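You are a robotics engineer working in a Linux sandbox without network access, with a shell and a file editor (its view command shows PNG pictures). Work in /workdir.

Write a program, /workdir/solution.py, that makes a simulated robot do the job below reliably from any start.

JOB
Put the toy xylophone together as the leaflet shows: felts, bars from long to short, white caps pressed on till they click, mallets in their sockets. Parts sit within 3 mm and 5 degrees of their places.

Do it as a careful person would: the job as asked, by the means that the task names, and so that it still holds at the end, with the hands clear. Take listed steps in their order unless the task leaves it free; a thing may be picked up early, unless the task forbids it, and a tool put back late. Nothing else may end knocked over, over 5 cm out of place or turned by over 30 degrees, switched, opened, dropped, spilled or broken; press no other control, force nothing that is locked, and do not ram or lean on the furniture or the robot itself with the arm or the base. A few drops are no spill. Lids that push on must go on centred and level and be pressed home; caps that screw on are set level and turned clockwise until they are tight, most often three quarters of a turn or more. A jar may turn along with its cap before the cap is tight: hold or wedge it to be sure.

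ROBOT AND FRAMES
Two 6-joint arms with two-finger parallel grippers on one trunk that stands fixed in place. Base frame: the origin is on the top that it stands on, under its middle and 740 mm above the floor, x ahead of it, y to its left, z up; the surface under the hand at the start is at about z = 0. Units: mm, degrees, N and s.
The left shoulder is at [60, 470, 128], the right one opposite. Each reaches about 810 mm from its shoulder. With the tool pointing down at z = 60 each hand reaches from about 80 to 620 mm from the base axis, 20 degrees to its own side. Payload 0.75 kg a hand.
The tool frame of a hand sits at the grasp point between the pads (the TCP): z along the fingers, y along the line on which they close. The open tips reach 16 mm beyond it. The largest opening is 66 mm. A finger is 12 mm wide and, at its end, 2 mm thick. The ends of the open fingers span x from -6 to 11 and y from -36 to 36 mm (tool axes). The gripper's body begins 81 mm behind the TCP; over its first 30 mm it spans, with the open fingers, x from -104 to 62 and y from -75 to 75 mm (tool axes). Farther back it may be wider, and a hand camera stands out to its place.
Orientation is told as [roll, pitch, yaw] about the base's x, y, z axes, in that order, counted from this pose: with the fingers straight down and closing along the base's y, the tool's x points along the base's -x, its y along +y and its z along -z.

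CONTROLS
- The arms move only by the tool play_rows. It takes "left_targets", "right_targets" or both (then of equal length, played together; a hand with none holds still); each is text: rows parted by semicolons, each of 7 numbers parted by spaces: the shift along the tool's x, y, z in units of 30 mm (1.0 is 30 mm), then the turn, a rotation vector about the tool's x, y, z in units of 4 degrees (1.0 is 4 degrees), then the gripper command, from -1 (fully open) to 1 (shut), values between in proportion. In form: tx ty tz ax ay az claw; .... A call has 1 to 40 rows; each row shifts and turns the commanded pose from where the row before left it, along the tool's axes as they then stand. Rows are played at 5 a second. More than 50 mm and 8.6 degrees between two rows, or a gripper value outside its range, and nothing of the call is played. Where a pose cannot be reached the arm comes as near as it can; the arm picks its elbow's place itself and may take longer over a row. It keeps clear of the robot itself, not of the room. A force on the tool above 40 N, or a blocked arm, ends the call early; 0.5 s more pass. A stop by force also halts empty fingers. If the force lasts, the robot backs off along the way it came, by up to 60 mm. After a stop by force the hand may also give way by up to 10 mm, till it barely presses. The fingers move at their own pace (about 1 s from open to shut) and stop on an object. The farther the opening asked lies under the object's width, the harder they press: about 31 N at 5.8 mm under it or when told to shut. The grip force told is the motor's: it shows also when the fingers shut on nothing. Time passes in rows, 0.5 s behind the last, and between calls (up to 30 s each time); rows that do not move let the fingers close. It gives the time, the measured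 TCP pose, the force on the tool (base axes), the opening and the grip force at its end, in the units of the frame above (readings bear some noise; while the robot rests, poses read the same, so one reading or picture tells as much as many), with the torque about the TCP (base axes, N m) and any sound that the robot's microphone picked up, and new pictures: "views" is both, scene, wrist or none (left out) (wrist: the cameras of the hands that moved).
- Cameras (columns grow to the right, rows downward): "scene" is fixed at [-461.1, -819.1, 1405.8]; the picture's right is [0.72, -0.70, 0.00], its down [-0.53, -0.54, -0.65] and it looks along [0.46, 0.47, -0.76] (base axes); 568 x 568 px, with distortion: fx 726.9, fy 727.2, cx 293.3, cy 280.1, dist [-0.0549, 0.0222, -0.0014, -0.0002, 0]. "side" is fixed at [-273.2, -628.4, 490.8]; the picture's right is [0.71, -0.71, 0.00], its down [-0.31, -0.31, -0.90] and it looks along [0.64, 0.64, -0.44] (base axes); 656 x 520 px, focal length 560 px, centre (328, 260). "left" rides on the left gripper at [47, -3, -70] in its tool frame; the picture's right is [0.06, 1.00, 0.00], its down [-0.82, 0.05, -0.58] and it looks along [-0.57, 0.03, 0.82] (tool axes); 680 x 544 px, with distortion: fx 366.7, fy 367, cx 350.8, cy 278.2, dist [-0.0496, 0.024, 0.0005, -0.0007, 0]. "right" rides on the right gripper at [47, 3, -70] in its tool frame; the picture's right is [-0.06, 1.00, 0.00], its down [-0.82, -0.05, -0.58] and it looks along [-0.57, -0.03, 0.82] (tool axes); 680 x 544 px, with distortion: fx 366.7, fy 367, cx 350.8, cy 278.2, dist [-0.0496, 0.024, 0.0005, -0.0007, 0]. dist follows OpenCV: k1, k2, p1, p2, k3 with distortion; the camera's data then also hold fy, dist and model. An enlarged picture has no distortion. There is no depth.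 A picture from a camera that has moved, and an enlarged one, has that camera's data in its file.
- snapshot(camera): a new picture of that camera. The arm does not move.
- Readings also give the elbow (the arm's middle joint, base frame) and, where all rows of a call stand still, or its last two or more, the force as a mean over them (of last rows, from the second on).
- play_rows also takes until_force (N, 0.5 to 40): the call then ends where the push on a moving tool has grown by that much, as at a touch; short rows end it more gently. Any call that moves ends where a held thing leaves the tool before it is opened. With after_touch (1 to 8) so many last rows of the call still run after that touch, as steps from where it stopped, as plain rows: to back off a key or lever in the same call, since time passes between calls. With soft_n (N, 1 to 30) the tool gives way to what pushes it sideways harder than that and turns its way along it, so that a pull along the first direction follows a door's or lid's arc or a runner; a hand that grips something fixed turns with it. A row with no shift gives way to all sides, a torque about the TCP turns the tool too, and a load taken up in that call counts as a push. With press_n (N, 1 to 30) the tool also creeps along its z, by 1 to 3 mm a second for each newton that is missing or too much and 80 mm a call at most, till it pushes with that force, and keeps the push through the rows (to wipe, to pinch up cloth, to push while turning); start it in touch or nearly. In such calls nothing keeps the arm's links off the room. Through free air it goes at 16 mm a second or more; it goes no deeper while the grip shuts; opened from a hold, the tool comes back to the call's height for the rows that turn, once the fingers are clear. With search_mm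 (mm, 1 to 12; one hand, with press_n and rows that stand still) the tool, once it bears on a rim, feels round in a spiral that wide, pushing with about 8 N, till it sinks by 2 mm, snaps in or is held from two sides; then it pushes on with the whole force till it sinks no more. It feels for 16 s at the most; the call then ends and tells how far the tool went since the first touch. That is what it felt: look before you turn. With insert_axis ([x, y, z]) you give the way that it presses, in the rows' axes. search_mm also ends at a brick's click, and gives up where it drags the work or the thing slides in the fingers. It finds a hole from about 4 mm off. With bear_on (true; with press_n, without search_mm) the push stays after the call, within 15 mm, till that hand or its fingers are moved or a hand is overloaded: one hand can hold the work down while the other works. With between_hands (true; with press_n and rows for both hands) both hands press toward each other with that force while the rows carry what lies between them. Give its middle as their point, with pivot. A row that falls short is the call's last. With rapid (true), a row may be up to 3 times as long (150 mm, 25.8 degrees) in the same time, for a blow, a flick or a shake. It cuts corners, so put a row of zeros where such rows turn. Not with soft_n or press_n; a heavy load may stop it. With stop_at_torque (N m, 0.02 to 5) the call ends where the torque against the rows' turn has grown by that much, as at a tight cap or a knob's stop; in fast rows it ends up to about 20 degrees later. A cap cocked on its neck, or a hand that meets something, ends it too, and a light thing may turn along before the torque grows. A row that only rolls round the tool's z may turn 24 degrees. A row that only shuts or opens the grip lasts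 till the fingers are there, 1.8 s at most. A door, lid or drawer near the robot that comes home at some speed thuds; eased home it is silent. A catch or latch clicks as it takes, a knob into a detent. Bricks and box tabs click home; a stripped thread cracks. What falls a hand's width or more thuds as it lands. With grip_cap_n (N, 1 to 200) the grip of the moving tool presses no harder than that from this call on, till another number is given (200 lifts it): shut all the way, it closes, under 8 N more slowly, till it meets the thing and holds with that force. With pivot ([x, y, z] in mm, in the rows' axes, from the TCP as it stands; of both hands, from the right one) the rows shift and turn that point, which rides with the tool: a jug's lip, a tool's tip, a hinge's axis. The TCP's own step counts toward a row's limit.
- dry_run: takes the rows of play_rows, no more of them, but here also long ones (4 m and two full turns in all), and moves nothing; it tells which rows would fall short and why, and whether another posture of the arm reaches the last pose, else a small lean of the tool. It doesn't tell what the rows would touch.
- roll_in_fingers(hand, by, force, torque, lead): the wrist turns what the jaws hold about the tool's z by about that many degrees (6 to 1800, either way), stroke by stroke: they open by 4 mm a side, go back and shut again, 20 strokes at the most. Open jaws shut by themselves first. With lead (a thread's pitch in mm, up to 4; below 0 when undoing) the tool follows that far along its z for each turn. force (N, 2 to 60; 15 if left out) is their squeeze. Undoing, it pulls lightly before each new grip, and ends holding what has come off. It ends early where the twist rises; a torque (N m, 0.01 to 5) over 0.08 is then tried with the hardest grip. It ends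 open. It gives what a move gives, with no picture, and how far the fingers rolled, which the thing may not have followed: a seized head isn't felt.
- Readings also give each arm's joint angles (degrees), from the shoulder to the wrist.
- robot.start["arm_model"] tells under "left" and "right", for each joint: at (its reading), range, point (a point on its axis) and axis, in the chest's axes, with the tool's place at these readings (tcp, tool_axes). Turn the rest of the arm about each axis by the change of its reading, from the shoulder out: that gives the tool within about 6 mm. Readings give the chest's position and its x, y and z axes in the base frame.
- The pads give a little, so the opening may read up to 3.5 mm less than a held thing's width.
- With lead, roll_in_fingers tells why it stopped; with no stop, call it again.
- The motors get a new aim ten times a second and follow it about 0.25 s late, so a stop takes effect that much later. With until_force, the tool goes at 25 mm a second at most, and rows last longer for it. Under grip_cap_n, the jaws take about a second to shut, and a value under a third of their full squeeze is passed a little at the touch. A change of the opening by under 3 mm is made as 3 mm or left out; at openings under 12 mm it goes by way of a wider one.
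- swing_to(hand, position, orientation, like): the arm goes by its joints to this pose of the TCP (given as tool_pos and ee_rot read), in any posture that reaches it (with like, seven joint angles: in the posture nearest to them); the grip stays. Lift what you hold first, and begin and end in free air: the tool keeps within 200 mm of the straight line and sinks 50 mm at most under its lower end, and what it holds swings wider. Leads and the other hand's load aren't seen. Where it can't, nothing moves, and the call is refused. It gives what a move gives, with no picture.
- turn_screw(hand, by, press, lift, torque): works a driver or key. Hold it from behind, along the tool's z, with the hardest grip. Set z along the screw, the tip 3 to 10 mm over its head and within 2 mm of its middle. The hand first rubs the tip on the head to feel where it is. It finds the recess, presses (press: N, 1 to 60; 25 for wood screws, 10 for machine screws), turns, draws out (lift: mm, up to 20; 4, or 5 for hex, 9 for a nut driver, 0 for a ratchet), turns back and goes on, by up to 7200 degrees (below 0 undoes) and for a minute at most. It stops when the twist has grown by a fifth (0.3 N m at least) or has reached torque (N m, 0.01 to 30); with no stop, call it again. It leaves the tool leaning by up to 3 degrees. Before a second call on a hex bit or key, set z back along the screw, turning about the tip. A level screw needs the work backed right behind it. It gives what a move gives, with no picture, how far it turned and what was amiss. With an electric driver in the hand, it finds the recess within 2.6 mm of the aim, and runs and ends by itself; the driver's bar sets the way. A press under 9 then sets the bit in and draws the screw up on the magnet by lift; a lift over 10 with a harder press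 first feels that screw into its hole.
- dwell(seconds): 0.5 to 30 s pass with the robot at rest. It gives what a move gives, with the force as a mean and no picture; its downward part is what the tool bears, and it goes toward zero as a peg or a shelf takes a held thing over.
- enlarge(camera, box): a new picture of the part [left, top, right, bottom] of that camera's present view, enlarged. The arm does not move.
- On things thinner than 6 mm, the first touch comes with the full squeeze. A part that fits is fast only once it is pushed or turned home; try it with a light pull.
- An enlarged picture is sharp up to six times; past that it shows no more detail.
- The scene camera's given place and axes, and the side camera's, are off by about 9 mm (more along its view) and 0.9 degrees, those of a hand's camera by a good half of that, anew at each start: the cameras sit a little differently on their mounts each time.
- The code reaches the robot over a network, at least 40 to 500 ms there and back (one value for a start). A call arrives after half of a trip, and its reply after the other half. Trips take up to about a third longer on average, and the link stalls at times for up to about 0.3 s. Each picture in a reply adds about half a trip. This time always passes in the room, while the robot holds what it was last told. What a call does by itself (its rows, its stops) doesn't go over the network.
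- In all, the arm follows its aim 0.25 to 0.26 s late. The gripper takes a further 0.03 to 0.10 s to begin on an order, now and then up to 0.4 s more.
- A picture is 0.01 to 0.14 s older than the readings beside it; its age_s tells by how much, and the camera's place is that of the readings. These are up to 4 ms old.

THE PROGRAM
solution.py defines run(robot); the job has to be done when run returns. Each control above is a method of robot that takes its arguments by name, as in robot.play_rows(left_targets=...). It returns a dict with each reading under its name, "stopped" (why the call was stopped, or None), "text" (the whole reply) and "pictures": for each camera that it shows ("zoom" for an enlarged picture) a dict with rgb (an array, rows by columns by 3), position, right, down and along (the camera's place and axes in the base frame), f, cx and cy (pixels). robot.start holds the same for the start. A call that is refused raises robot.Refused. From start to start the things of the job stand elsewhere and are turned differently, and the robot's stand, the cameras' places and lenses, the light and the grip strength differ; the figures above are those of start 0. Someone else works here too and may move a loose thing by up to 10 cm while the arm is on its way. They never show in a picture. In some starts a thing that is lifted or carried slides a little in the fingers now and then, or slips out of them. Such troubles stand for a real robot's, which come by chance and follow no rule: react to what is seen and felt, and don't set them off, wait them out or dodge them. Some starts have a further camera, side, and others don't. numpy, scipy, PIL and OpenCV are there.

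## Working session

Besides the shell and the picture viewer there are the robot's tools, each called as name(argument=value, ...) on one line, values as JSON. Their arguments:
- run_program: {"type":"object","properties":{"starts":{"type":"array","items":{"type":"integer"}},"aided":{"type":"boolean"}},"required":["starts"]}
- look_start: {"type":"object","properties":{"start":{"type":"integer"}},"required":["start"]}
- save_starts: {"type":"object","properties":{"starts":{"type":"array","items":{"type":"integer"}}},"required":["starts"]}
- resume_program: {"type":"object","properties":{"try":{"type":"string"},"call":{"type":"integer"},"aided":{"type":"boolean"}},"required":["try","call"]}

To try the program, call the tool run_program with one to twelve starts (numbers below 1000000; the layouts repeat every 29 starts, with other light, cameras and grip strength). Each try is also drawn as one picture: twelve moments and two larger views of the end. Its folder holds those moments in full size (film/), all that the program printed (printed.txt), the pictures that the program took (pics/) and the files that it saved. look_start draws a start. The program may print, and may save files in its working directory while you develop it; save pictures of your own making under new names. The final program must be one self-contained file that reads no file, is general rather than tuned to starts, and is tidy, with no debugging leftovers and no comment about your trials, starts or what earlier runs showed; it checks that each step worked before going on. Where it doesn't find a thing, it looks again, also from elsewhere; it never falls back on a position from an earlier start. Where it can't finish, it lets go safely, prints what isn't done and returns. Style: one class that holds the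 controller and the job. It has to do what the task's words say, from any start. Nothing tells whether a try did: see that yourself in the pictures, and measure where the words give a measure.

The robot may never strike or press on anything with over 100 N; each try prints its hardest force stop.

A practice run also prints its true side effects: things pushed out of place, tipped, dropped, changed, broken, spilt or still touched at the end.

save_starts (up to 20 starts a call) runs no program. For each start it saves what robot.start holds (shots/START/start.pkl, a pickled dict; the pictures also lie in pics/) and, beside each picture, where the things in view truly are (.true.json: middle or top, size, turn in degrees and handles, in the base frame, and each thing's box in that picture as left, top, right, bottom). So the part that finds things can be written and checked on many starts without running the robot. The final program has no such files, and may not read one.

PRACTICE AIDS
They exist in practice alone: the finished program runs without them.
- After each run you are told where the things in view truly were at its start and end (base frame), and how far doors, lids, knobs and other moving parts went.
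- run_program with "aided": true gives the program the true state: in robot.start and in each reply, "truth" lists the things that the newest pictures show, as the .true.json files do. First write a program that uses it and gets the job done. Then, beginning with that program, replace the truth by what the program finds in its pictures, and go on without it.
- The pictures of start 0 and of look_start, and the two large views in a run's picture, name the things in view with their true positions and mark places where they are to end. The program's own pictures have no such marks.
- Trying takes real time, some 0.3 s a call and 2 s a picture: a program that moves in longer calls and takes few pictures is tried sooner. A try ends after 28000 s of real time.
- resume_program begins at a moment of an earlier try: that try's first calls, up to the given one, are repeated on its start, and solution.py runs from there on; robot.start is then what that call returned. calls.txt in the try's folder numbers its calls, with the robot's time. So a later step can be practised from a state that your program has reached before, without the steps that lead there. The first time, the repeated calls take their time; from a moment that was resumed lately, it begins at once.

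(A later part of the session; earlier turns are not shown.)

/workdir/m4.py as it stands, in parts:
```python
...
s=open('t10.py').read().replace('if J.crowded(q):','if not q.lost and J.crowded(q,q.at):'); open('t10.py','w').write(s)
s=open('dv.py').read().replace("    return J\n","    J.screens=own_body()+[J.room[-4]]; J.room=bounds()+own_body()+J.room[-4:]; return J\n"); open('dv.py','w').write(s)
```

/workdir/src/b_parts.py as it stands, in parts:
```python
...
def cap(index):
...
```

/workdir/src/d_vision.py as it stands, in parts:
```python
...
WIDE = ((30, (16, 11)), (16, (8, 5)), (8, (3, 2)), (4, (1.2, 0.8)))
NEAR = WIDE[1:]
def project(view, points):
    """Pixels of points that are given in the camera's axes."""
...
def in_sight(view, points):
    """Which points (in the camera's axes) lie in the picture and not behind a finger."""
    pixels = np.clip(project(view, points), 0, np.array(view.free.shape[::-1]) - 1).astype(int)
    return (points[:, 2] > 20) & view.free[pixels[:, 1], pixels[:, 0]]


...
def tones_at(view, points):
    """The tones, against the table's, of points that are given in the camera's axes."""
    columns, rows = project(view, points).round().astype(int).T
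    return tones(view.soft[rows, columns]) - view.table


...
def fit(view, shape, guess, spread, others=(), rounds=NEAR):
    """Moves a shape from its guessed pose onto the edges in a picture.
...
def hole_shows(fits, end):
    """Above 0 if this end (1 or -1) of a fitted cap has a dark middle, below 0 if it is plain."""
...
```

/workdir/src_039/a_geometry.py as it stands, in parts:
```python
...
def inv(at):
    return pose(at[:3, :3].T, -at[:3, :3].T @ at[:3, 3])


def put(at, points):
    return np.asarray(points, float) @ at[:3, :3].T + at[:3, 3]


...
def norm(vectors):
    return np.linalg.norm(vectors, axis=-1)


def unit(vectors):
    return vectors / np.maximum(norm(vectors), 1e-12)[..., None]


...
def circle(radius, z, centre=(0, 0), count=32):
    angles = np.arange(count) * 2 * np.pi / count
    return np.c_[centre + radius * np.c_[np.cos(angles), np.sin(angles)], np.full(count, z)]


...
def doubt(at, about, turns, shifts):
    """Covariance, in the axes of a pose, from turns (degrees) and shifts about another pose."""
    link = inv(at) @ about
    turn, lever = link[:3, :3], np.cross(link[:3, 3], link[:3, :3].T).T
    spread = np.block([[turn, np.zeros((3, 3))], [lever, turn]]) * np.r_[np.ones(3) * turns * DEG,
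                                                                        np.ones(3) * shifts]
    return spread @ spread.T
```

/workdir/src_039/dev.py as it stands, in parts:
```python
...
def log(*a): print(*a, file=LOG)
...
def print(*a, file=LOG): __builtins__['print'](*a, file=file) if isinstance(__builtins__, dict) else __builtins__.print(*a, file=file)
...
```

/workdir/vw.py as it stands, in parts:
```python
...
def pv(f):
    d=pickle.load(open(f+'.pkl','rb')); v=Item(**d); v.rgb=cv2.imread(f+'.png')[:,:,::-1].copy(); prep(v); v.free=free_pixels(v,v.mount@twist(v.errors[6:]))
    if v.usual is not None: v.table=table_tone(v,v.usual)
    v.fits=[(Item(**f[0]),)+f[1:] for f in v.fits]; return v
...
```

run_program(starts=[87,99,103,131,133,137])

```text
start 87: the program ran to its end; ended at 3705 s after 3004 calls; force stops 0; side effects: none; picture: runs/041_start87/film.png
truly, at the start (base frame, mm): xylophone frame middle [334.0, 22.0, 28.0], turned -83.0 degrees; felt strip middle [456.0, -10.0, 13.0], turned -90.0 degrees; felt strip middle [504.0, -10.0, 13.0], turned -90.0 degrees; red xylophone bar middle [301.0, -369.0, 5.0], turned 51.0 degrees; orange xylophone bar middle [313.0, 328.0, 5.0], turned 82.0 degrees; yellow xylophone bar middle [409.0, -302.0, 5.0], turned -87.0 degrees; green xylophone bar middle [163.0, 35.0, 5.0], turned 62.0 degrees; teal xylophone bar middle [434.0, 335.0, 5.0], turned -77.0 degrees; blue xylophone bar middle [93.0, -251.0, 5.0], turned -92.0 degrees; purple xylophone bar middle [86.0, 216.0, 5.0], turned 12.0 degrees; pink xylophone bar middle [162.0, -167.0, 5.0], turned 98.0 degrees; wooden mallet middle [500.0, -326.0, 15.0], turned -175.0 degrees; wooden mallet middle [544.0, -322.0, 15.0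], turned 5.0 degrees; pin cap middle [563.0, 234.0, 7.0], turned -103.0 degrees; pin cap middle [256.0, 295.0, 7.0], turned -41.0 degrees; pin cap middle [193.0, 179.0, 7.0], turned 136.0 degrees
truly, at the end (base frame, mm): xylophone frame middle [182.0, 29.0, 28.0], turned -136.0 degrees; felt strip middle [165.0, 67.0, 33.0], turned -133.0 degrees; felt strip middle [220.0, 11.0, 33.0], turned -139.0 degrees; red xylophone bar middle [287.0, 131.0, 40.0], turned -46.0 degrees; orange xylophone bar middle [260.0, 104.0, 40.0], turned 134.0 degrees; yellow xylophone bar middle [232.0, 78.0, 40.0], turned 134.0 degrees; green xylophone bar middle [205.0, 52.0, 40.0], turned -45.0 degrees; teal xylophone bar middle [178.0, 27.0, 40.0], turned 134.0 degrees; blue xylophone bar middle [151.0, 1.0, 40.0], turned -46.0 degrees; purple xylophone bar middle [123.0, -26.0, 40.0], turned -46.0 degrees; pink xylophone bar middle [97.0, -54.0, 40.0], turned -46.0 degrees; wooden mallet middle [52.0, -61.0, 89.0], turned 108.0 degrees; wooden mallet middle [158.0, -120.0, 8.0], turned -47.0 degrees; pin cap middle [125.0, 26.0, 53.0], turned -145.0 degrees; pin cap middle [203.0, 110.0, 53.0], turned 78.0 degrees; pin cap middle [73.0, -30.0, 53.0], turned 31.0 degrees
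done 18

start 99: the program ran to its end; ended at 3427 s after 2468 calls; force stops 0; side effects: none; picture: runs/041_start99/film.png
truly, at the start (base frame, mm): xylophone frame middle [312.0, 40.0, 28.0], turned -79.0 degrees; felt strip middle [455.0, 51.0, 13.0], turned -93.0 degrees; felt strip middle [503.0, 48.0, 13.0], turned -93.0 degrees; red xylophone bar middle [72.0, -145.0, 5.0], turned 70.0 degrees; orange xylophone bar middle [329.0, 339.0, 5.0], turned -65.0 degrees; yellow xylophone bar middle [412.0, -245.0, 5.0], turned -91.0 degrees; green xylophone bar middle [108.0, 245.0, 5.0], turned 27.0 degrees; teal xylophone bar middle [591.0, 453.0, 5.0], turned 140.0 degrees; blue xylophone bar middle [165.0, -311.0, 5.0], turned -21.0 degrees; purple xylophone bar middle [355.0, 489.0, 5.0], turned -148.0 degrees; pink xylophone bar middle [250.0, -226.0, 5.0], turned -7.0 degrees; wooden mallet middle [462.0, -244.0, 15.0], turned -176.0 degrees; wooden mallet middle [507.0, -241.0, 15.0], turned 4.0 degrees; pin cap middle [74.0, 341.0, 7.0], turned -147.0 degrees; pin cap middle [642.0, 274.0, 7.0], turned -63.0 degrees; pin cap middle [459.0, 371.0, 7.0], turned 55.0 degrees
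truly, at the end (base frame, mm): xylophone frame middle [312.0, 38.0, 28.0], turned -79.0 degrees; felt strip middle [269.0, 44.0, 33.0], turned -76.0 degrees; felt strip middle [349.0, 60.0, 33.0], turned -82.0 degrees; red xylophone bar middle [284.0, 182.0, 40.0], turned 11.0 degrees; orange xylophone bar middle [291.0, 145.0, 40.0], turned -169.0 degrees; yellow xylophone bar middle [298.0, 108.0, 40.0], turned -169.0 degrees; green xylophone bar middle [306.0, 70.0, 40.0], turned 11.0 degrees; teal xylophone bar middle [312.0, 34.0, 40.0], turned -169.0 degrees; blue xylophone bar middle [319.0, -4.0, 40.0], turned -169.0 degrees; purple xylophone bar middle [326.0, -41.0, 40.0], turned -169.0 degrees; pink xylophone bar middle [335.0, -78.0, 40.0], turned -169.0 degrees; wooden mallet middle [319.0, -122.0, 89.0], turned 95.0 degrees; wooden mallet middle [366.0, -113.0, 89.0], turned 124.0 degrees; pin cap middle [274.0, 25.0, 53.0], turned 106.0 degrees; pin cap middle [293.0, -48.0, 53.0], turned -84.0 degrees; pin cap middle [255.0, 99.0, 53.0], turned 39.0 degrees
done 19

start 103: the program ran to its end; ended at 2744 s after 2165 calls; force stops 0; side effects: none; picture: runs/041_start103/film.png
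truly, at the start (base frame, mm): xylophone frame middle [330.0, 138.0, 28.0], turned -90.0 degrees; felt strip middle [456.0, 140.0, 13.0], turned -90.0 degrees; felt strip middle [504.0, 140.0, 13.0], turned -90.0 degrees; red xylophone bar middle [118.0, 72.0, 5.0], turned 177.0 degrees; orange xylophone bar middle [381.0, 419.0, 5.0], turned -88.0 degrees; yellow xylophone bar middle [406.0, -144.0, 5.0], turned -91.0 degrees; green xylophone bar middle [210.0, 494.0, 5.0], turned -45.0 degrees; teal xylophone bar middle [399.0, 602.0, 5.0], turned -81.0 degrees; blue xylophone bar middle [102.0, -93.0, 5.0], turned -24.0 degrees; purple xylophone bar middle [122.0, 175.0, 5.0], turned -6.0 degrees; pink xylophone bar middle [284.0, -137.0, 5.0], turned -99.0 degrees; wooden mallet middle [467.0, -154.0, 15.0], turned 175.0 degrees; wooden mallet middle [511.0, -157.0, 15.0], turned -5.0 degrees; pin cap middle [559.0, 397.0, 7.0], turned 75.0 degrees; pin cap middle [436.0, 363.0, 7.0], turned -46.0 degrees; pin cap middle [426.0, 312.0, 7.0], turned -3.0 degrees
truly, at the end (base frame, mm): xylophone frame middle [328.0, 138.0, 28.0], turned -89.0 degrees; felt strip middle [287.0, 152.0, 33.0], turned 94.0 degrees; felt strip middle [368.0, 152.0, 33.0], turned -92.0 degrees; red xylophone bar middle [326.0, 285.0, 40.0], turned -179.0 degrees; orange xylophone bar middle [326.0, 247.0, 40.0], turned -179.0 degrees; yellow xylophone bar middle [326.0, 209.0, 40.0], turned -179.0 degrees; green xylophone bar middle [327.0, 170.0, 40.0], turned -179.0 degrees; teal xylophone bar middle [328.0, 134.0, 40.0], turned -179.0 degrees; blue xylophone bar middle [327.0, 95.0, 40.0], turned 1.0 degrees; purple xylophone bar middle [328.0, 57.0, 40.0], turned -179.0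 degrees; pink xylophone bar middle [329.0, 20.0, 40.0], turned -179.0 degrees; wooden mallet middle [309.0, -22.0, 89.0], turned -10.0 degrees; wooden mallet middle [354.0, -20.0, 89.0], turned 114.0 degrees; pin cap middle [283.0, 209.0, 53.0], turned 76.0 degrees; pin cap middle [185.0, 86.0, 7.0], turned 0.0 degrees; pin cap middle [294.0, 57.0, 53.0], turned -17.0 degrees
done 19

start 131: the program ran to its end; ended at 2279 s after 1613 calls; force stops 0; side effects: none; picture: runs/041_start131/film.png
truly, at the start (base frame, mm): xylophone frame middle [342.0, 118.0, 28.0], turned -91.0 degrees; felt strip middle [444.0, 114.0, 13.0], turned -93.0 degrees; felt strip middle [492.0, 112.0, 13.0], turned -93.0 degrees; red xylophone bar middle [263.0, -173.0, 5.0], turned -75.0 degrees; orange xylophone bar middle [451.0, 469.0, 5.0], turned 155.0 degrees; yellow xylophone bar middle [410.0, -153.0, 5.0], turned -86.0 degrees; green xylophone bar middle [230.0, 524.0, 5.0], turned 161.0 degrees; teal xylophone bar middle [506.0, 614.0, 5.0], turned -135.0 degrees; blue xylophone bar middle [145.0, -138.0, 5.0], turned 64.0 degrees; purple xylophone bar middle [183.0, 270.0, 5.0], turned 96.0 degrees; pink xylophone bar middle [357.0, -206.0, 5.0], turned -95.0 degrees; wooden mallet middle [475.0, -192.0, 15.0], turned -168.0 degrees; wooden mallet middle [519.0, -182.0, 15.0], turned 12.0 degrees; pin cap middle [602.0, 568.0, 7.0], turned 111.0 degrees; pin cap middle [455.0, 354.0, 7.0], turned -149.0 degrees; pin cap middle [590.0, 510.0, 7.0], turned -164.0 degrees
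truly, at the end (base frame, mm): xylophone frame middle [338.0, 117.0, 28.0], turned -92.0 degrees; felt strip middle [297.0, 132.0, 33.0], turned 91.0 degrees; felt strip middle [378.0, 130.0, 33.0], turned -95.0 degrees; red xylophone bar middle [343.0, 264.0, 40.0], turned 178.0 degrees; orange xylophone bar middle [342.0, 226.0, 40.0], turned 178.0 degrees; yellow xylophone bar middle [340.0, 188.0, 40.0], turned -2.0 degrees; green xylophone bar middle [338.0, 150.0, 40.0], turned -2.0 degrees; teal xylophone bar middle [337.0, 112.0, 40.0], turned 178.0 degrees; blue xylophone bar middle [336.0, 74.0, 40.0], turned 178.0 degrees; purple xylophone bar middle [335.0, 37.0, 40.0], turned -2.0 degrees; pink xylophone bar middle [334.0, -1.0, 40.0], turned 178.0 degrees; wooden mallet middle [305.0, -40.0, 89.0], turned -104.0 degrees; wooden mallet middle [354.0, -46.0, 89.0], turned 111.0 degrees; pin cap middle [295.0, 266.0, 53.0], turned 154.0 degrees; pin cap middle [299.0, 76.0, 53.0], turned 101.0 degrees; pin cap middle [296.0, 228.0, 53.0], turned -1.0 degrees
done 20

start 133: the program ran to its end; ended at 2434 s after 2059 calls; force stops 0; side effects: none; picture: runs/041_start133/film.png
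truly, at the start (base frame, mm): xylophone frame middle [330.0, 38.0, 28.0], turned -90.0 degrees; felt strip middle [455.0, 19.0, 13.0], turned -91.0 degrees; felt strip middle [503.0, 19.0, 13.0], turned -91.0 degrees; red xylophone bar middle [163.0, -256.0, 5.0], turned 169.0 degrees; orange xylophone bar middle [351.0, 259.0, 5.0], turned 7.0 degrees; yellow xylophone bar middle [425.0, -282.0, 5.0], turned -70.0 degrees; green xylophone bar middle [278.0, 464.0, 5.0], turned -122.0 degrees; teal xylophone bar middle [27.0, 152.0, 5.0], turned -47.0 degrees; blue xylophone bar middle [179.0, -23.0, 5.0], turned -9.0 degrees; purple xylophone bar middle [170.0, 270.0, 5.0], turned -82.0 degrees; pink xylophone bar middle [306.0, -239.0, 5.0], turned -118.0 degrees; wooden mallet middle [511.0, -270.0, 15.0], turned -168.0 degrees; wooden mallet middle [555.0, -260.0, 15.0], turned 12.0 degrees; pin cap middle [440.0, 202.0, 7.0], turned 83.0 degrees; pin cap middle [416.0, 455.0, 7.0], turned -88.0 degrees; pin cap middle [416.0, 352.0, 7.0], turned -132.0 degrees
truly, at the end (base frame, mm): xylophone frame middle [330.0, 39.0, 28.0], turned -90.0 degrees; felt strip middle [291.0, 53.0, 33.0], turned -87.0 degrees; felt strip middle [371.0, 52.0, 33.0], turned -93.0 degrees; red xylophone bar middle [329.0, 186.0, 40.0], turned 0.0 degrees; orange xylophone bar middle [330.0, 148.0, 40.0], turned -180.0 degrees; yellow xylophone bar middle [330.0, 109.0, 40.0], turned 0.0 degrees; green xylophone bar middle [330.0, 72.0, 40.0], turned 0.0 degrees; teal xylophone bar middle [330.0, 34.0, 40.0], turned 0.0 degrees; blue xylophone bar middle [330.0, -4.0, 40.0], turned 0.0 degrees; purple xylophone bar middle [331.0, -42.0, 40.0], turned 179.0 degrees; pink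 xylophone bar middle [330.0, -80.0, 40.0], turned 180.0 degrees; wooden mallet middle [306.0, -120.0, 89.0], turned 83.0 degrees; wooden mallet middle [354.0, -120.0, 89.0], turned 116.0 degrees; pin cap middle [107.0, -64.0, 7.0], turned -88.0 degrees; pin cap middle [282.0, 186.0, 53.0], turned 17.0 degrees; pin cap middle [289.0, 72.0, 53.0], turned -56.0 degrees
done 19

start 137: the program ran to its end; ended at 5360 s after 3804 calls; force stops 0; side effects: none; picture: runs/041_start137/film.png
truly, at the start (base frame, mm): xylophone frame middle [294.0, 29.0, 28.0], turned -90.0 degrees; felt strip middle [430.0, 61.0, 13.0], turned -93.0 degrees; felt strip middle [478.0, 59.0, 13.0], turned -93.0 degrees; red xylophone bar middle [310.0, -251.0, 5.0], turned -89.0 degrees; orange xylophone bar middle [452.0, 519.0, 5.0], turned 10.0 degrees; yellow xylophone bar middle [86.0, 10.0, 5.0], turned -79.0 degrees; green xylophone bar middle [104.0, 275.0, 5.0], turned -93.0 degrees; teal xylophone bar middle [395.0, 325.0, 5.0], turned -127.0 degrees; blue xylophone bar middle [161.0, -256.0, 5.0], turned 105.0 degrees; purple xylophone bar middle [315.0, 378.0, 5.0], turned -89.0 degrees; pink xylophone bar middle [373.0, -265.0, 5.0], turned -92.0 degrees; wooden mallet middle [473.0, -242.0, 15.0], turned 148.0 degrees; wooden mallet middle [510.0, -265.0, 15.0], turned -32.0 degrees; pin cap middle [485.0, 285.0, 7.0], turned -10.0 degrees; pin cap middle [222.0, 228.0, 7.0], turned 139.0 degrees; pin cap middle [500.0, 359.0, 7.0], turned 160.0 degrees
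truly, at the end (base frame, mm): xylophone frame middle [183.0, 206.0, 28.0], turned -85.0 degrees; felt strip middle [141.0, 215.0, 33.0], turned -81.0 degrees; felt strip middle [221.0, 223.0, 33.0], turned -88.0 degrees; red xylophone bar middle [167.0, 352.0, 40.0], turned -174.0 degrees; orange xylophone bar middle [171.0, 314.0, 40.0], turned 5.0 degrees; yellow xylophone bar middle [175.0, 276.0, 40.0], turned -175.0 degrees; green xylophone bar middle [178.0, 238.0, 40.0], turned -175.0 degrees; teal xylophone bar middle [182.0, 200.0, 40.0], turned 5.0 degrees; blue xylophone bar middle [186.0, 163.0, 40.0], turned -174.0 degrees; purple xylophone bar middle [189.0, 126.0, 40.0], turned 5.0 degrees; pink xylophone bar middle [193.0, 87.0, 40.0], turned 5.0 degrees; wooden mallet middle [174.0, 49.0, 89.0], turned 167.0 degrees; wooden mallet middle [73.0, 67.0, 8.0], turned -138.0 degrees; pin cap middle [138.0, 235.0, 53.0], turned -32.0 degrees; pin cap middle [155.0, 122.0, 53.0], turned 161.0 degrees; pin cap middle [126.0, 311.0, 53.0], turned -146.0 degrees
done 17
```

```bash
cd /workdir && for d in runs/041_*; do echo "== $d $(grep END $d/log.txt)"; grep -E "DROP|GIVEUP|TROUBLE|Error|Cannot" $d/log.txt | grep -v injected | sed -E 's/ call [0-9]+ pic [0-9]+//; s/stopped: stopped//' | cut -c1-90 | uniq -c; done
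```

```text
== runs/041_start103 END call 2165 done 19
      1 DROP felt 2 [373.5 183.8  96.8] call 253
      1 DROP orange bar [381.5 417.1  90. ] call 335
      1 DROP purple bar [328.3  54.3 101.4] call 635
      1 DROP cap 2 [289.3 246.2 106.9] call 776
      1 DROP cap 4 [376.6 252.  141.2] call 904
      1 TROUBLE cap 4 it is not seen in its place
      1 GIVEUP cap 4
      1 DROP mallet 1 [376.4 -81.3 151.6] call 2037
      1 TROUBLE mallet 1 neither hand can bring it to its place
== runs/041_start131 END call 1613 done 20
      1 DROP felt 2 [380.6 170.8  93.8] call 181
      1 TROUBLE yellow bar  (right hand): the held thing left the tool; the commanded pose is now 
      1 DROP green bar [233.3 522.3  89.6] call 423
      1 DROP cap 1 [282.8 263.1 106.9] call 690
      1 DROP cap 5 [433.2 228.2  97.1] call 907
      1 TROUBLE cap 5 the fingers do not get down to it
      2 TROUBLE cap 5 the fingers did not close on it
      1 DROP cap 7 [298.8  42.5 105.1] call 1135
      1 TROUBLE cap 7 there is no room to put it down
      1 DROP mallet 1 [313.2 -48.9 138.6] call 1444
== runs/041_start133 END call 2059 done 19
      1 DROP cap 7 [250.8  28.5 139.4] call 126
      1 DROP red bar [ 153.4 -190.7   78.6] call 261
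      1 DROP cap 6 [293.5   1.4 105. ] call 890
      1 TROUBLE cap 7 it is not seen in its place
      1 GIVEUP cap 7
== runs/041_start137 END call 3804 done 17
      1 DROP yellow bar [171.5 -52.5  56.1] call 341
      1 DROP cap 3 [245.2 106.2 105.3] call 719
      1 DROP cap 4 [387.7 153.1 100.4] call 802
      1 DROP cap 8 [233.6   2.8 118.9] call 1064
      1 TROUBLE cap 8 it is not where it was
      1 TROUBLE cap 8 neither hand can bring it to its place
      1 TROUBLE cap 8 it is not where it was
      1 TROUBLE cap 8 the cap 8 is nowhere to be seen
      3 TROUBLE cap 8 neither hand can bring it to its place
      1 GIVEUP cap 8
      1 DROP mallet 1 [ 270.6 -140.1  138.1] call 1805
      1 TROUBLE in recover  (right hand): the held thing left the tool; the commanded pose is now 
      3 TROUBLE mallet 1 the mallet 1 is nowhere to be seen
      1 TROUBLE mallet 1 it cannot be made out in the fingers
      3 TROUBLE mallet 1 it does not go on
      2 TROUBLE mallet 1 the fingers do not get down to it
      1 TROUBLE mallet 1 it does not go on
      1 TROUBLE mallet 1 it is not seen in its place
      1 GIVEUP mallet 1
      1 TROUBLE mallet 2 it is not where it was
      7 TROUBLE mallet 2 neither hand can bring it to its place
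      1 GIVEUP mallet 2
== runs/041_start87 END call 3004 done 18
      1 DROP cap 1 [272.3 166.1 106.8] call 616
      1 DROP cap 6 [301.5 -17.5 106.7] call 893
      1 DROP cap 7 [306.7 -54.1 106.7] call 1039
      4 TROUBLE cap 7 neither hand can bring it to its place
      2 TROUBLE cap 7 it is not where it was
      1 TROUBLE cap 7 the cap 7 is nowhere to be seen
      1 GIVEUP cap 7
      1 DROP mallet 1 [ 340.7 -148.   137.5] call 1734
      1 TROUBLE in recover  (right hand): the held thing left the tool; the commanded pose is now 
      2 TROUBLE mallet 1 the mallet 1 is nowhere to be seen
      1 TROUBLE mallet 1 it is not where it was
      3 TROUBLE mallet 1 it does not go on
      1 GIVEUP mallet 1
      1 TROUBLE mallet 2 it is not where it was
      1 TROUBLE mallet 2 the mallet 2 is nowhere to be seen
== runs/041_start99 END call 2468 done 19
      1 DROP felt 2 [343.2 124.1  95.3] call 170
      1 DROP cap 1 [382.8 252.2 102.2] call 594
      1 TROUBLE cap 1 there is no room to put it down
      1 DROP cap 4 [305.8 225.4 116.3] call 1118
      1 DROP cap 6 [282.   -7.  104.7] call 1270
      1 GIVEUP cap 6
      1 DROP cap 8 [469.2 143.9  94.2] call 2193
      1 DROP mallet 1 [ 320.3 -137.2  138.8] call 2325
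```

```bash
cd /workdir; f(){ sed -n "/DROP $2/,/GIVEUP $2/p" runs/041_start$1/log.txt | grep -E "plan $2|pick_out $2.*True|TROUBLE|recover|check $2" | sed -E 's/array//g; s/\[[0-9]+, [0-9, ]*, ([0-9]+)\]/\1/' | cut -c1-125 | head -$3; echo; }; f 103 "cap 4" 14; f 99 "cap 6" 9; f 133 "cap 7" 18 | tail -9; f 87 "cap 7" 9; f 137 "cap 8" 10; f 87 "mallet 1" 4
```

```text
TROUBLE cap 4 call 906 pic 120 injected drop
  recover True 0.0 [376.8 251.9 141.8]
  pick_out cap 4 128 True (([422. , 515.9,   5.9]), ([ 0., -0.,  1.]))
  plan cap 4 left cost 3.3 lean 15 at [422.  515.9   5.9] stop None
  check cap 4 False False
TROUBLE cap 4 call 1052 pic 136 it is not seen in its place
  recover False 65.5 [285.6 165.9 138.2]
  pick_out cap 4 140 True (([295.5, 169.3,  53.7]), ([-0., -0., -1.]))
  pick_out cap 4 145 True (([295.2, 169.1,  52.9]), ([-0.,  0., -1.]))
  plan cap 4 left cost 110.0 lean 46 at [295.2 169.1  52.9] stop [184.9  83.2   7. ]
  plan cap 4 left cost 107.9 lean 45 at [184.9  83.2   7. ] stop [184.9  83.2   7. ]
  plan cap 4 left cost 107.9 lean 45 at [184.9  83.2   7. ] stop [184.9  83.2   7. ]
  plan cap 4 left cost 107.9 lean 45 at [184.9  83.2   7. ] stop [184.9  83.2   7. ]
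  plan cap 4 left cost 107.9 lean 45 at [184.9  83.2   7. ] stop [184.9  83.2   7. ]

TROUBLE cap 6 call 1272 pic 151 injected drop
  recover True 0.0 [284.3  -6.7 104.6]
  pick_out cap 6 155 True (([195.8,  28.8,   8.9]), ([ 0.,  0., -1.]))
  pick_out cap 6 160 True (([195.9,  29.9,   8.9]), ([ 0.,  0., -1.]))
  plan cap 6 left cost 108.9 lean 45 at [195.9  29.9   8.9] stop [135.   92.1   7. ]
  plan cap 6 left cost 108.3 lean 45 at [135.   92.1   7. ] stop [135.   92.1   7. ]
  plan cap 6 left cost 108.3 lean 45 at [135.   92.1   7. ] stop [135.   92.1   7. ]
  plan cap 6 left cost 108.3 lean 45 at [135.   92.1   7. ] stop [135.   92.1   7. ]
  plan cap 6 left cost 108.3 lean 45 at [135.   92.1   7. ] stop [135.   92.1   7. ]

TROUBLE cap 7 call 1078 pic 132 it is not seen in its place
  recover False 65.6 [304.4 -58.5 142.6]
  pick_out cap 7 136 True (([304.8, -46.3,  54.5]), ([-0.,  0., -1.]))
  pick_out cap 7 141 True (([304.1, -47.1,  53. ]), ([-0., -0., -1.]))
  plan cap 7 right cost 109.9 lean 45 at [304.1 -47.1  53. ] stop [112.7 -61.7   7. ]
  plan cap 7 right cost 107.8 lean 45 at [112.7 -61.7   7. ] stop [112.7 -61.7   7. ]
  plan cap 7 right cost 107.8 lean 45 at [112.7 -61.7   7. ] stop [112.7 -61.7   7. ]
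  plan cap 7 right cost 107.8 lean 45 at [112.7 -61.7   7. ] stop [112.7 -61.7   7. ]

TROUBLE cap 7 call 1041 pic 128 injected drop
  recover True 0.0 [310.8 -53.5 107. ]
  pick_out cap 7 132 True (([297.6, -99.3,   7.6]), ([1., 0., 0.]))
  pick_out cap 7 137 True (([ 297.8, -101. ,    7.9]), ([-0., -0., -1.]))
TROUBLE cap 7 call 1082 pic 137 neither hand can bring it to its place
  recover False 66.1 [ 317.2 -117.6  175.2]
  pick_out cap 7 141 True (([ 298.9, -100.3,    8.7]), ([-0., -0., -1.]))
  pick_out cap 7 153 True (([298. , -99.1,   8.7]), ([-0.,  0., -1.]))
  pick_out cap 7 158 True (([ 298.5, -102.8,    6.6]), ([-1.,  0.,  0.]))

TROUBLE cap 8 call 1066 pic 136 injected drop
  recover True 0.0 [234.4   1.7 119.1]
  pick_out cap 8 147 True (([251.3,  38.3,  42.8]), ([ 1., -0.,  0.]))
  pick_out cap 8 155 True (([269.5, -57. ,  42.1]), ([-0., -0.,  1.]))
  pick_out cap 8 163 True (([258.8,   9.9,  42.1]), ([1., 0., 0.]))
  pick_out cap 8 171 True (([261.8,   2.8,  42.3]), ([-1.,  0., -0.]))
  pick_out cap 8 176 True (([260.9,   7.2,  46.6]), ([ 1.,  0., -0.]))
  plan cap 8 left cost 46.7 lean 0 at [260.9   7.2  46.6] stop [166.4  29.    7. ]
TROUBLE cap 8 call 1246 pic 178 it is not where it was
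  recover False 26.1 [259.5   4.   91.7]

TROUBLE mallet 1 call 1736 pic 283 injected drop
  recover True 8.7 [ 340.5 -147.   137.9]
TROUBLE in recover call 1739 pic 283 stopped: stopped (right hand): the held thing left the tool; the commanded pose is now t
  recover True 0.0 [ 188.4 -123.   131.2]
```

```bash
cd /workdir && grep -E "pick_out cap 7|plan cap 7" runs/041_start133/log.txt | sed 's/array//g' | head -5 | cut -c1-130; cat > t34.py <<'E'
from vw import *
import re
out=[]
for f in sorted(glob.glob('runs/041_start*/log.txt')+glob.glob('runs/03[6789]_start*/log.txt')):
    name=None;k=0
    for l in open(f):
        m=re.match(r'\s+plan (cap \d)',l)
        if m: name=m[1];k=0;seen=set()
        elif re.match(r'\s+glide|TROUBLE|\s+plan',l): name=None
        m=re.match(r'\s+fit (\d+) part',l)
        if m and name and m[1] not in seen:
            seen.add(m[1]); v=pv(f[:-7]+'p%03d'%int(m[1])); F=v.fits[-1]
            if F[3]>.55 and (('041' in f) or int(m[1])%3==0):
                fs=[(v,Item(at=F[1]))]; out.append((round(float(hole_shows(fs,1)),2),round(float(hole_shows(fs,-1)),2),round(F[1][2,2],1),f[5:-8].replace('_start',':'),name,int(m[1]),len(seen)))
up=sorted([o for o in out if o[2]>.6],reverse=True); print(len(up)); [print(o) for o in up[:14]]; print(np.percentile([o[0] for o in up],[5,50,95]))
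dn=sorted([o for o in out if o[2]<-.6],key=lambda o:o[1]); print(len(dn),dn[:3],np.percentile([o[1] for o in dn],[5,50,95]))
sd=[o[:2]+o[3:6] for o in out if abs(o[2])<.6]; print(sd)
E
python t34.py | sed 's/np.float64//g'
```

```text
  plan cap 7 left cost 3.9 lean 15 at [444. 208.   7.] stop None
  pick_out cap 7 [37, 38, 39, 40] True (([ 209.7, -115.7,    6.6]), ([-1., -0.,  0.]))
  pick_out cap 7 [41, 42, 43, 44, 45] True (([ 209.8, -115.4,    6.2]), ([ 1., -0.,  0.]))
  plan cap 7 right cost 17.5 lean 44 at [ 209.8 -115.4    6.2] stop None
  pick_out cap 7 [133, 134, 135, 136] True (([304.8, -46.3,  54.5]), ([-0.,  0., -1.]))
246
(2.17, 0.0, (1.0), '041:103', 'cap 4', 129, 1)
(1.81, 0.0, (1.0), '041:103', 'cap 4', 130, 2)
(0.59, 0.0, (1.0), '041:87', 'cap 7', 217, 1)
(0.33, 0.0, (1.0), '041:87', 'cap 7', 228, 2)
(-0.09, 0.0, (1.0), '041:131', 'cap 5', 132, 2)
(-0.1, 0.0, (1.0), '041:131', 'cap 5', 134, 2)
(-0.11, 0.0, (1.0), '041:131', 'cap 5', 133, 1)
(-0.12, 0.0, (1.0), '041:131', 'cap 5', 138, 2)
(-0.12, 0.0, (1.0), '039:130', 'cap 6', 105, 2)
(-0.13, 0.0, (1.0), '041:137', 'cap 4', 107, 2)
(-0.13, 0.0, (1.0), '041:131', 'cap 5', 131, 1)
(-0.14, 0.0, (1.0), '038:123', 'cap 8', 36, 2)
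(-0.15, 0.0, (1.0), '041:137', 'cap 2', 91, 2)
(-0.15, 0.0, (1.0), '039:133', 'cap 6', 105, 2)
[-0.26 -0.23 -0.15]
159 [(0.0, 0.31, (-1.0), '041:87', 'cap 7', 227, 1), (0.0, 0.66, (-1.0), '041:103', 'cap 4', 146, 1), (0.0, 0.76, (-1.0), '041:103', 'cap 4', 198, 2)] [0.8  0.98 1.51]
[(-0.23, 0.0, '041:131', 'cap 7', 165), (-0.21, 0.0, '041:131', 'cap 7', 166), (-0.06, 0.0, '041:133', 'cap 7', 127), (0.0, 0.0, '041:133', 'cap 7', 128), (0.0, 0.0, '041:137', 'cap 8', 177), (1.54, 0.0, '041:137', 'cap 8', 197), (0.0, 0.0, '041:87', 'cap 6', 120), (0.0, 0.0, '041:87', 'cap 6', 121), (-0.07, 0.0, '041:87', 'cap 6', 123), (-0.17, 0.0, '041:87', 'cap 6', 124), (0.0, 0.0, '041:99', 'cap 1', 115), (0.0, 0.0, '041:99', 'cap 1', 116), (-0.23, 0.0, '041:99', 'cap 1', 118), (-0.21, 0.0, '041:99', 'cap 1', 119), (-0.07, 0.0, '041:99', 'cap 4', 142), (-0.19, 0.0, '041:99', 'cap 4', 143), (0.0, 0.0, '041:99', 'cap 8', 245), (0.0, 0.0, '041:99', 'cap 8', 246), (-0.18, 0.0, '041:99', 'cap 8', 248), (-0.14, 0.0, '041:99', 'cap 8', 249)]
```

```bash
cd /workdir && cat > t35.py <<'E'
from vw import *
run='041_start133'; at=pv(f'runs/{run}/p045').fits[-1][1]; print(at[:3,2]); ims=[]; sh=cap(0).shape
for n in (41,42,43,44,45,127,128):
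    v=pv(f'runs/{run}/p%03d'%n); f=fit(v,sh,at,doubt(at,at,3,4),[],WIDE); fs=[(v,f)]
    c=inv(v.eye)@f.at; print(n,'%.2f'%f.share,'facing %.2f'%(-c[:3,2]@unit(c[:3,3])),'%.2f %.2f'%(hole_shows(fs,1),hole_shows(fs,-1)))
    x,y=project(v,c[None,:3,3])[0]; ims.append(cv2.resize(cv2.getRectSubPix(v.rgb[:,:,::-1].copy(),(90,90),(float(x),float(y))),None,fx=2,fy=2))
cv2.imwrite('v/m.png',np.hstack(ims))
E
python t35.py; sed -n '/PART 16 cap 7 call [0-9]\{3,4\} t [0-9]\{4\}/,/TROUBLE/p' runs/041_start133/log.txt | grep -E "plan|part|glide|play_rows|      z" | cut -c1-140 | head -30
```

```text
[-0.15 -0.99  0.01]
41 0.76 facing -0.12 0.00 0.00
42 0.77 facing -0.14 0.00 0.00
43 0.73 facing -0.31 0.00 0.00
44 0.72 facing -0.66 0.00 0.03
45 0.78 facing -0.10 0.00 0.00
127 0.75 facing 0.48 0.05 0.00
128 0.66 facing 0.10 0.00 0.00
  plan cap 7 right cost 17.5 lean 44 at [ 209.8 -115.4    6.2] stop None
   fit 127 part  3 share 0.69 n 65 d [-0.3  0.  -0. ] [-0.2  1.1  1. ] sd [1.75 0.4  0.4  0.92 0.15 0.63]
   1003 play_rows w 25.9 F [2.9, 5.4, 1.1] [ 198.8 -194.2   86.7]
   fit 128 part  3 share 0.56 n 74 d [0.3 0.  0. ] [ 0.7  0.2 -0.4] sd [1.35 0.4  0.4  0.86 0.11 0.31]
   glide right [ 206.4 -129.    16.2] entry 0 end 0.2 miss [-0.2  0. ] ang [-0.09 -0.24  0.18] q [ 59.    5.9 144.4 124.7  21.7  35.4]
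      z  [23.2 17.3 11.8  6.5  4.2  2.9  0.2]
   1013 play_rows w 12.2 F [0.0, 1.0, 2.8] [ 204.9 -129.3   15.4]
   fit 129 part  3 share 0.66 n 61 d [ 0.1 -0.2 -0. ] [1.2 0.3 0.1] sd [0.66 1.2  0.7  0.66 0.15 0.25]
   fit 129 part  4 share 0.80 n 71 d [0.1 2.4 0. ] [ 7.2  0.  -2.6] sd [1.2  2.11 1.5  1.14 0.18 0.34]
   fit 129 part  4 share 0.81 n 71 d [ 0.2 11.2  0.1] [ 7.  -0.1 -3.8] sd [1.3  2.28 1.48 1.18 0.17 0.39]
   fit 129 part  4 share 0.78 n 73 d [-0.1 -6.2  0.1] [ 6.9  0.  -1.3] sd [1.06 1.96 1.49 1.15 0.19 0.3 ]
   fit 129 part  4 share 0.43 n 34 d [ 0.3 -4.7  0.1] [ 3.4 -0.4 -3. ] sd [1.41 4.89 1.49 0.95 0.22 0.83]
   fit 129 part  4 share 0.37 n 50 d [0.2 1.  0. ] [-6.2 -1.4 -2.9] sd [1.13 1.85 1.5  1.55 0.26 0.18]
   glide right [303.8 -54.   69.1] entry 9 end 3.9 miss [-0.1 -0.1] ang [ 0.05  0.21 -0.17] q [  44.5   18.9  108.    60.5   48.6 -102.9]
      z  [25.  19.5 15.9 12.5 10.6  8.8  6.9  6.8  6.8  6.5  3.9]
   fit 130 part  3 share 0.76 n 68 d [ 0.2  0.1 -0. ] [ 0.1 -0.1 -0.3] sd [0.66 1.16 0.7  0.69 0.17 0.22]
   fit 130 part  4 share 0.77 n 68 d [ 0.5 -0.2 -0. ] [ 0.3 -0.2 -0.4] sd [1.18 2.21 1.48 1.2  0.19 0.36]
   glide right [304.  -54.3  69.3] entry 9 end 4.8 miss [-0.4 -0. ] ang [-0.02  0.18  0.03] q [  44.5   19.   108.1   60.6   48.5 -103.4]
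      z  [32.2 25.8 19.4 15.5 12.9 11.1  7.6  6.6  6.5  6.6  6.7  4.8]
   fit 131 part  3 share 0.79 n 69 d [ 0.1 -0.3  0. ] [0.3 0.2 0.2] sd [0.66 1.16 0.7  0.69 0.17 0.22]
   fit 131 part  4 share 0.80 n 70 d [ 0.3 -1.  -0. ] [0.6 0.2 0.1] sd [1.18 2.22 1.48 1.15 0.19 0.37]
   glide right [304.5 -55.6  69.5] entry 9 end 0.4 miss [-1.  0.] ang [ 0.18 -0.05  0.15] q [  44.5   18.6  108.3   60.3   48.5 -103.4]
      z  [32.3 25.6 19.1 15.3 13.5 11.   9.5  6.6  4.7  3.2  0.4]
   glide right [304.5 -55.6  65. ] entry 12 end 1.3 miss [4.  1.6] ang [ 1.57 -0.46 -0.86] q [  44.    20.2  109.4   64.8   46.8 -108.4]
      z  [1.8 1.8 1.8 1.8 1.8 1.8 1.9 2.  2.  1.9 1.9 1.9 1.9 1.3]
   1073 play_rows w 23.2 F [0.1, -0.5, 2.9] [304.8 -56.9  64.1]
   1077 play_rows w 65.6 F [0.2, 0.8, -5.9] [304.4 -58.5 142.6]
   fit 132 part  3 share 0.18 n 16 d [0.2 0.1 0. ] [ 0.3 -2.9  1.5] sd [1.45 1.5  1.5  1.45 0.31 1.23]
```

View /workdir/v/m.png

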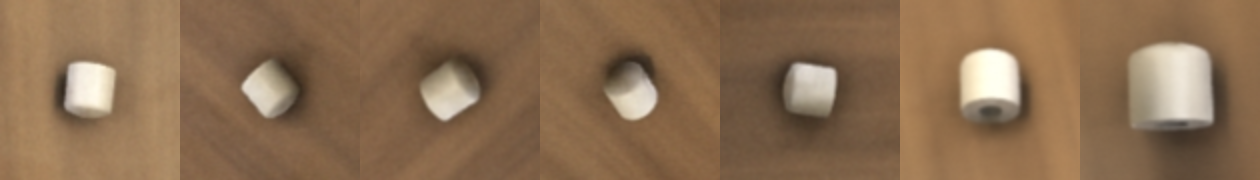

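```bash
cd /workdir && cat > t36.py <<'E'
from vw import *
import re
sh=cap(0).shape; S=[]
def new(v,at,end):
    c=inv(v.eye)@at; best=[]
    for m in circle(1.0,7*end,count=6):
        t=tones_at(v,put(c,np.r_[[m],m+circle(4.2,0,count=16)]))[:,0]
        best.append(np.percentile(np.minimum(t[1:9],t[9:]),65)-t[0])
    return max(best)
for f in sorted(glob.glob('runs/04[01]_start*/log.txt')+glob.glob('runs/03[0-3]_start*/log.txt')):
    done=[]
    for l in open(f):
        m=re.match(r'\s+pick_out cap \d \[([\d, ]+)\] True',l)
        if not m: continue
        ns=eval('['+m[1]+']'); F=pv(f[:-7]+'p%03d'%ns[-1]).fits
        if not F: continue
        at=F[-1][1]
        if abs(at[2,2])>.6 or at[2,3]>12 or sum(norm(at[:2,3]-d)<15 for d in done)>1: continue
        done.append(at[:2,3])
        for n in ns+[127]*('133' in f and ns[0]==41):
            v=pv(f[:-7]+'p%03d'%n); r=fit(v,sh,at,doubt(at,at,3,3),[],NEAR); c=inv(v.eye)@r.at; fc=-c[:3,2]@unit(c[:3,3])
            if r.share>.6 and abs(fc)>.35 and in_sight(v,c[None,:3,3])[0]:
                e=np.sign(fc); x,y=project(v,c[None,:3,3])[0]; w=int(9000/norm(c[:3,3]))
                S.append((new(v,r.at,e),hole_shows([(v,r)],e),abs(fc),cv2.resize(cv2.getRectSubPix(v.rgb[:,:,::-1].copy(),(w,w),(float(x),float(y))),(96,96))))
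S.sort(key=lambda s:s[0]); ims=[]
for a,b,fc,im in S: cv2.putText(im,'%.2f %.2f'%(a,b),(1,10),0,.38,(255,255,0)); ims.append(im)
while len(ims)%12: ims.append(ims[0]*0)
cv2.imwrite('v/m.png',np.vstack([np.hstack(ims[i:i+12]) for i in range(0,len(ims),12)])); print(len(S))
E
python t36.py
```

```text
28
```

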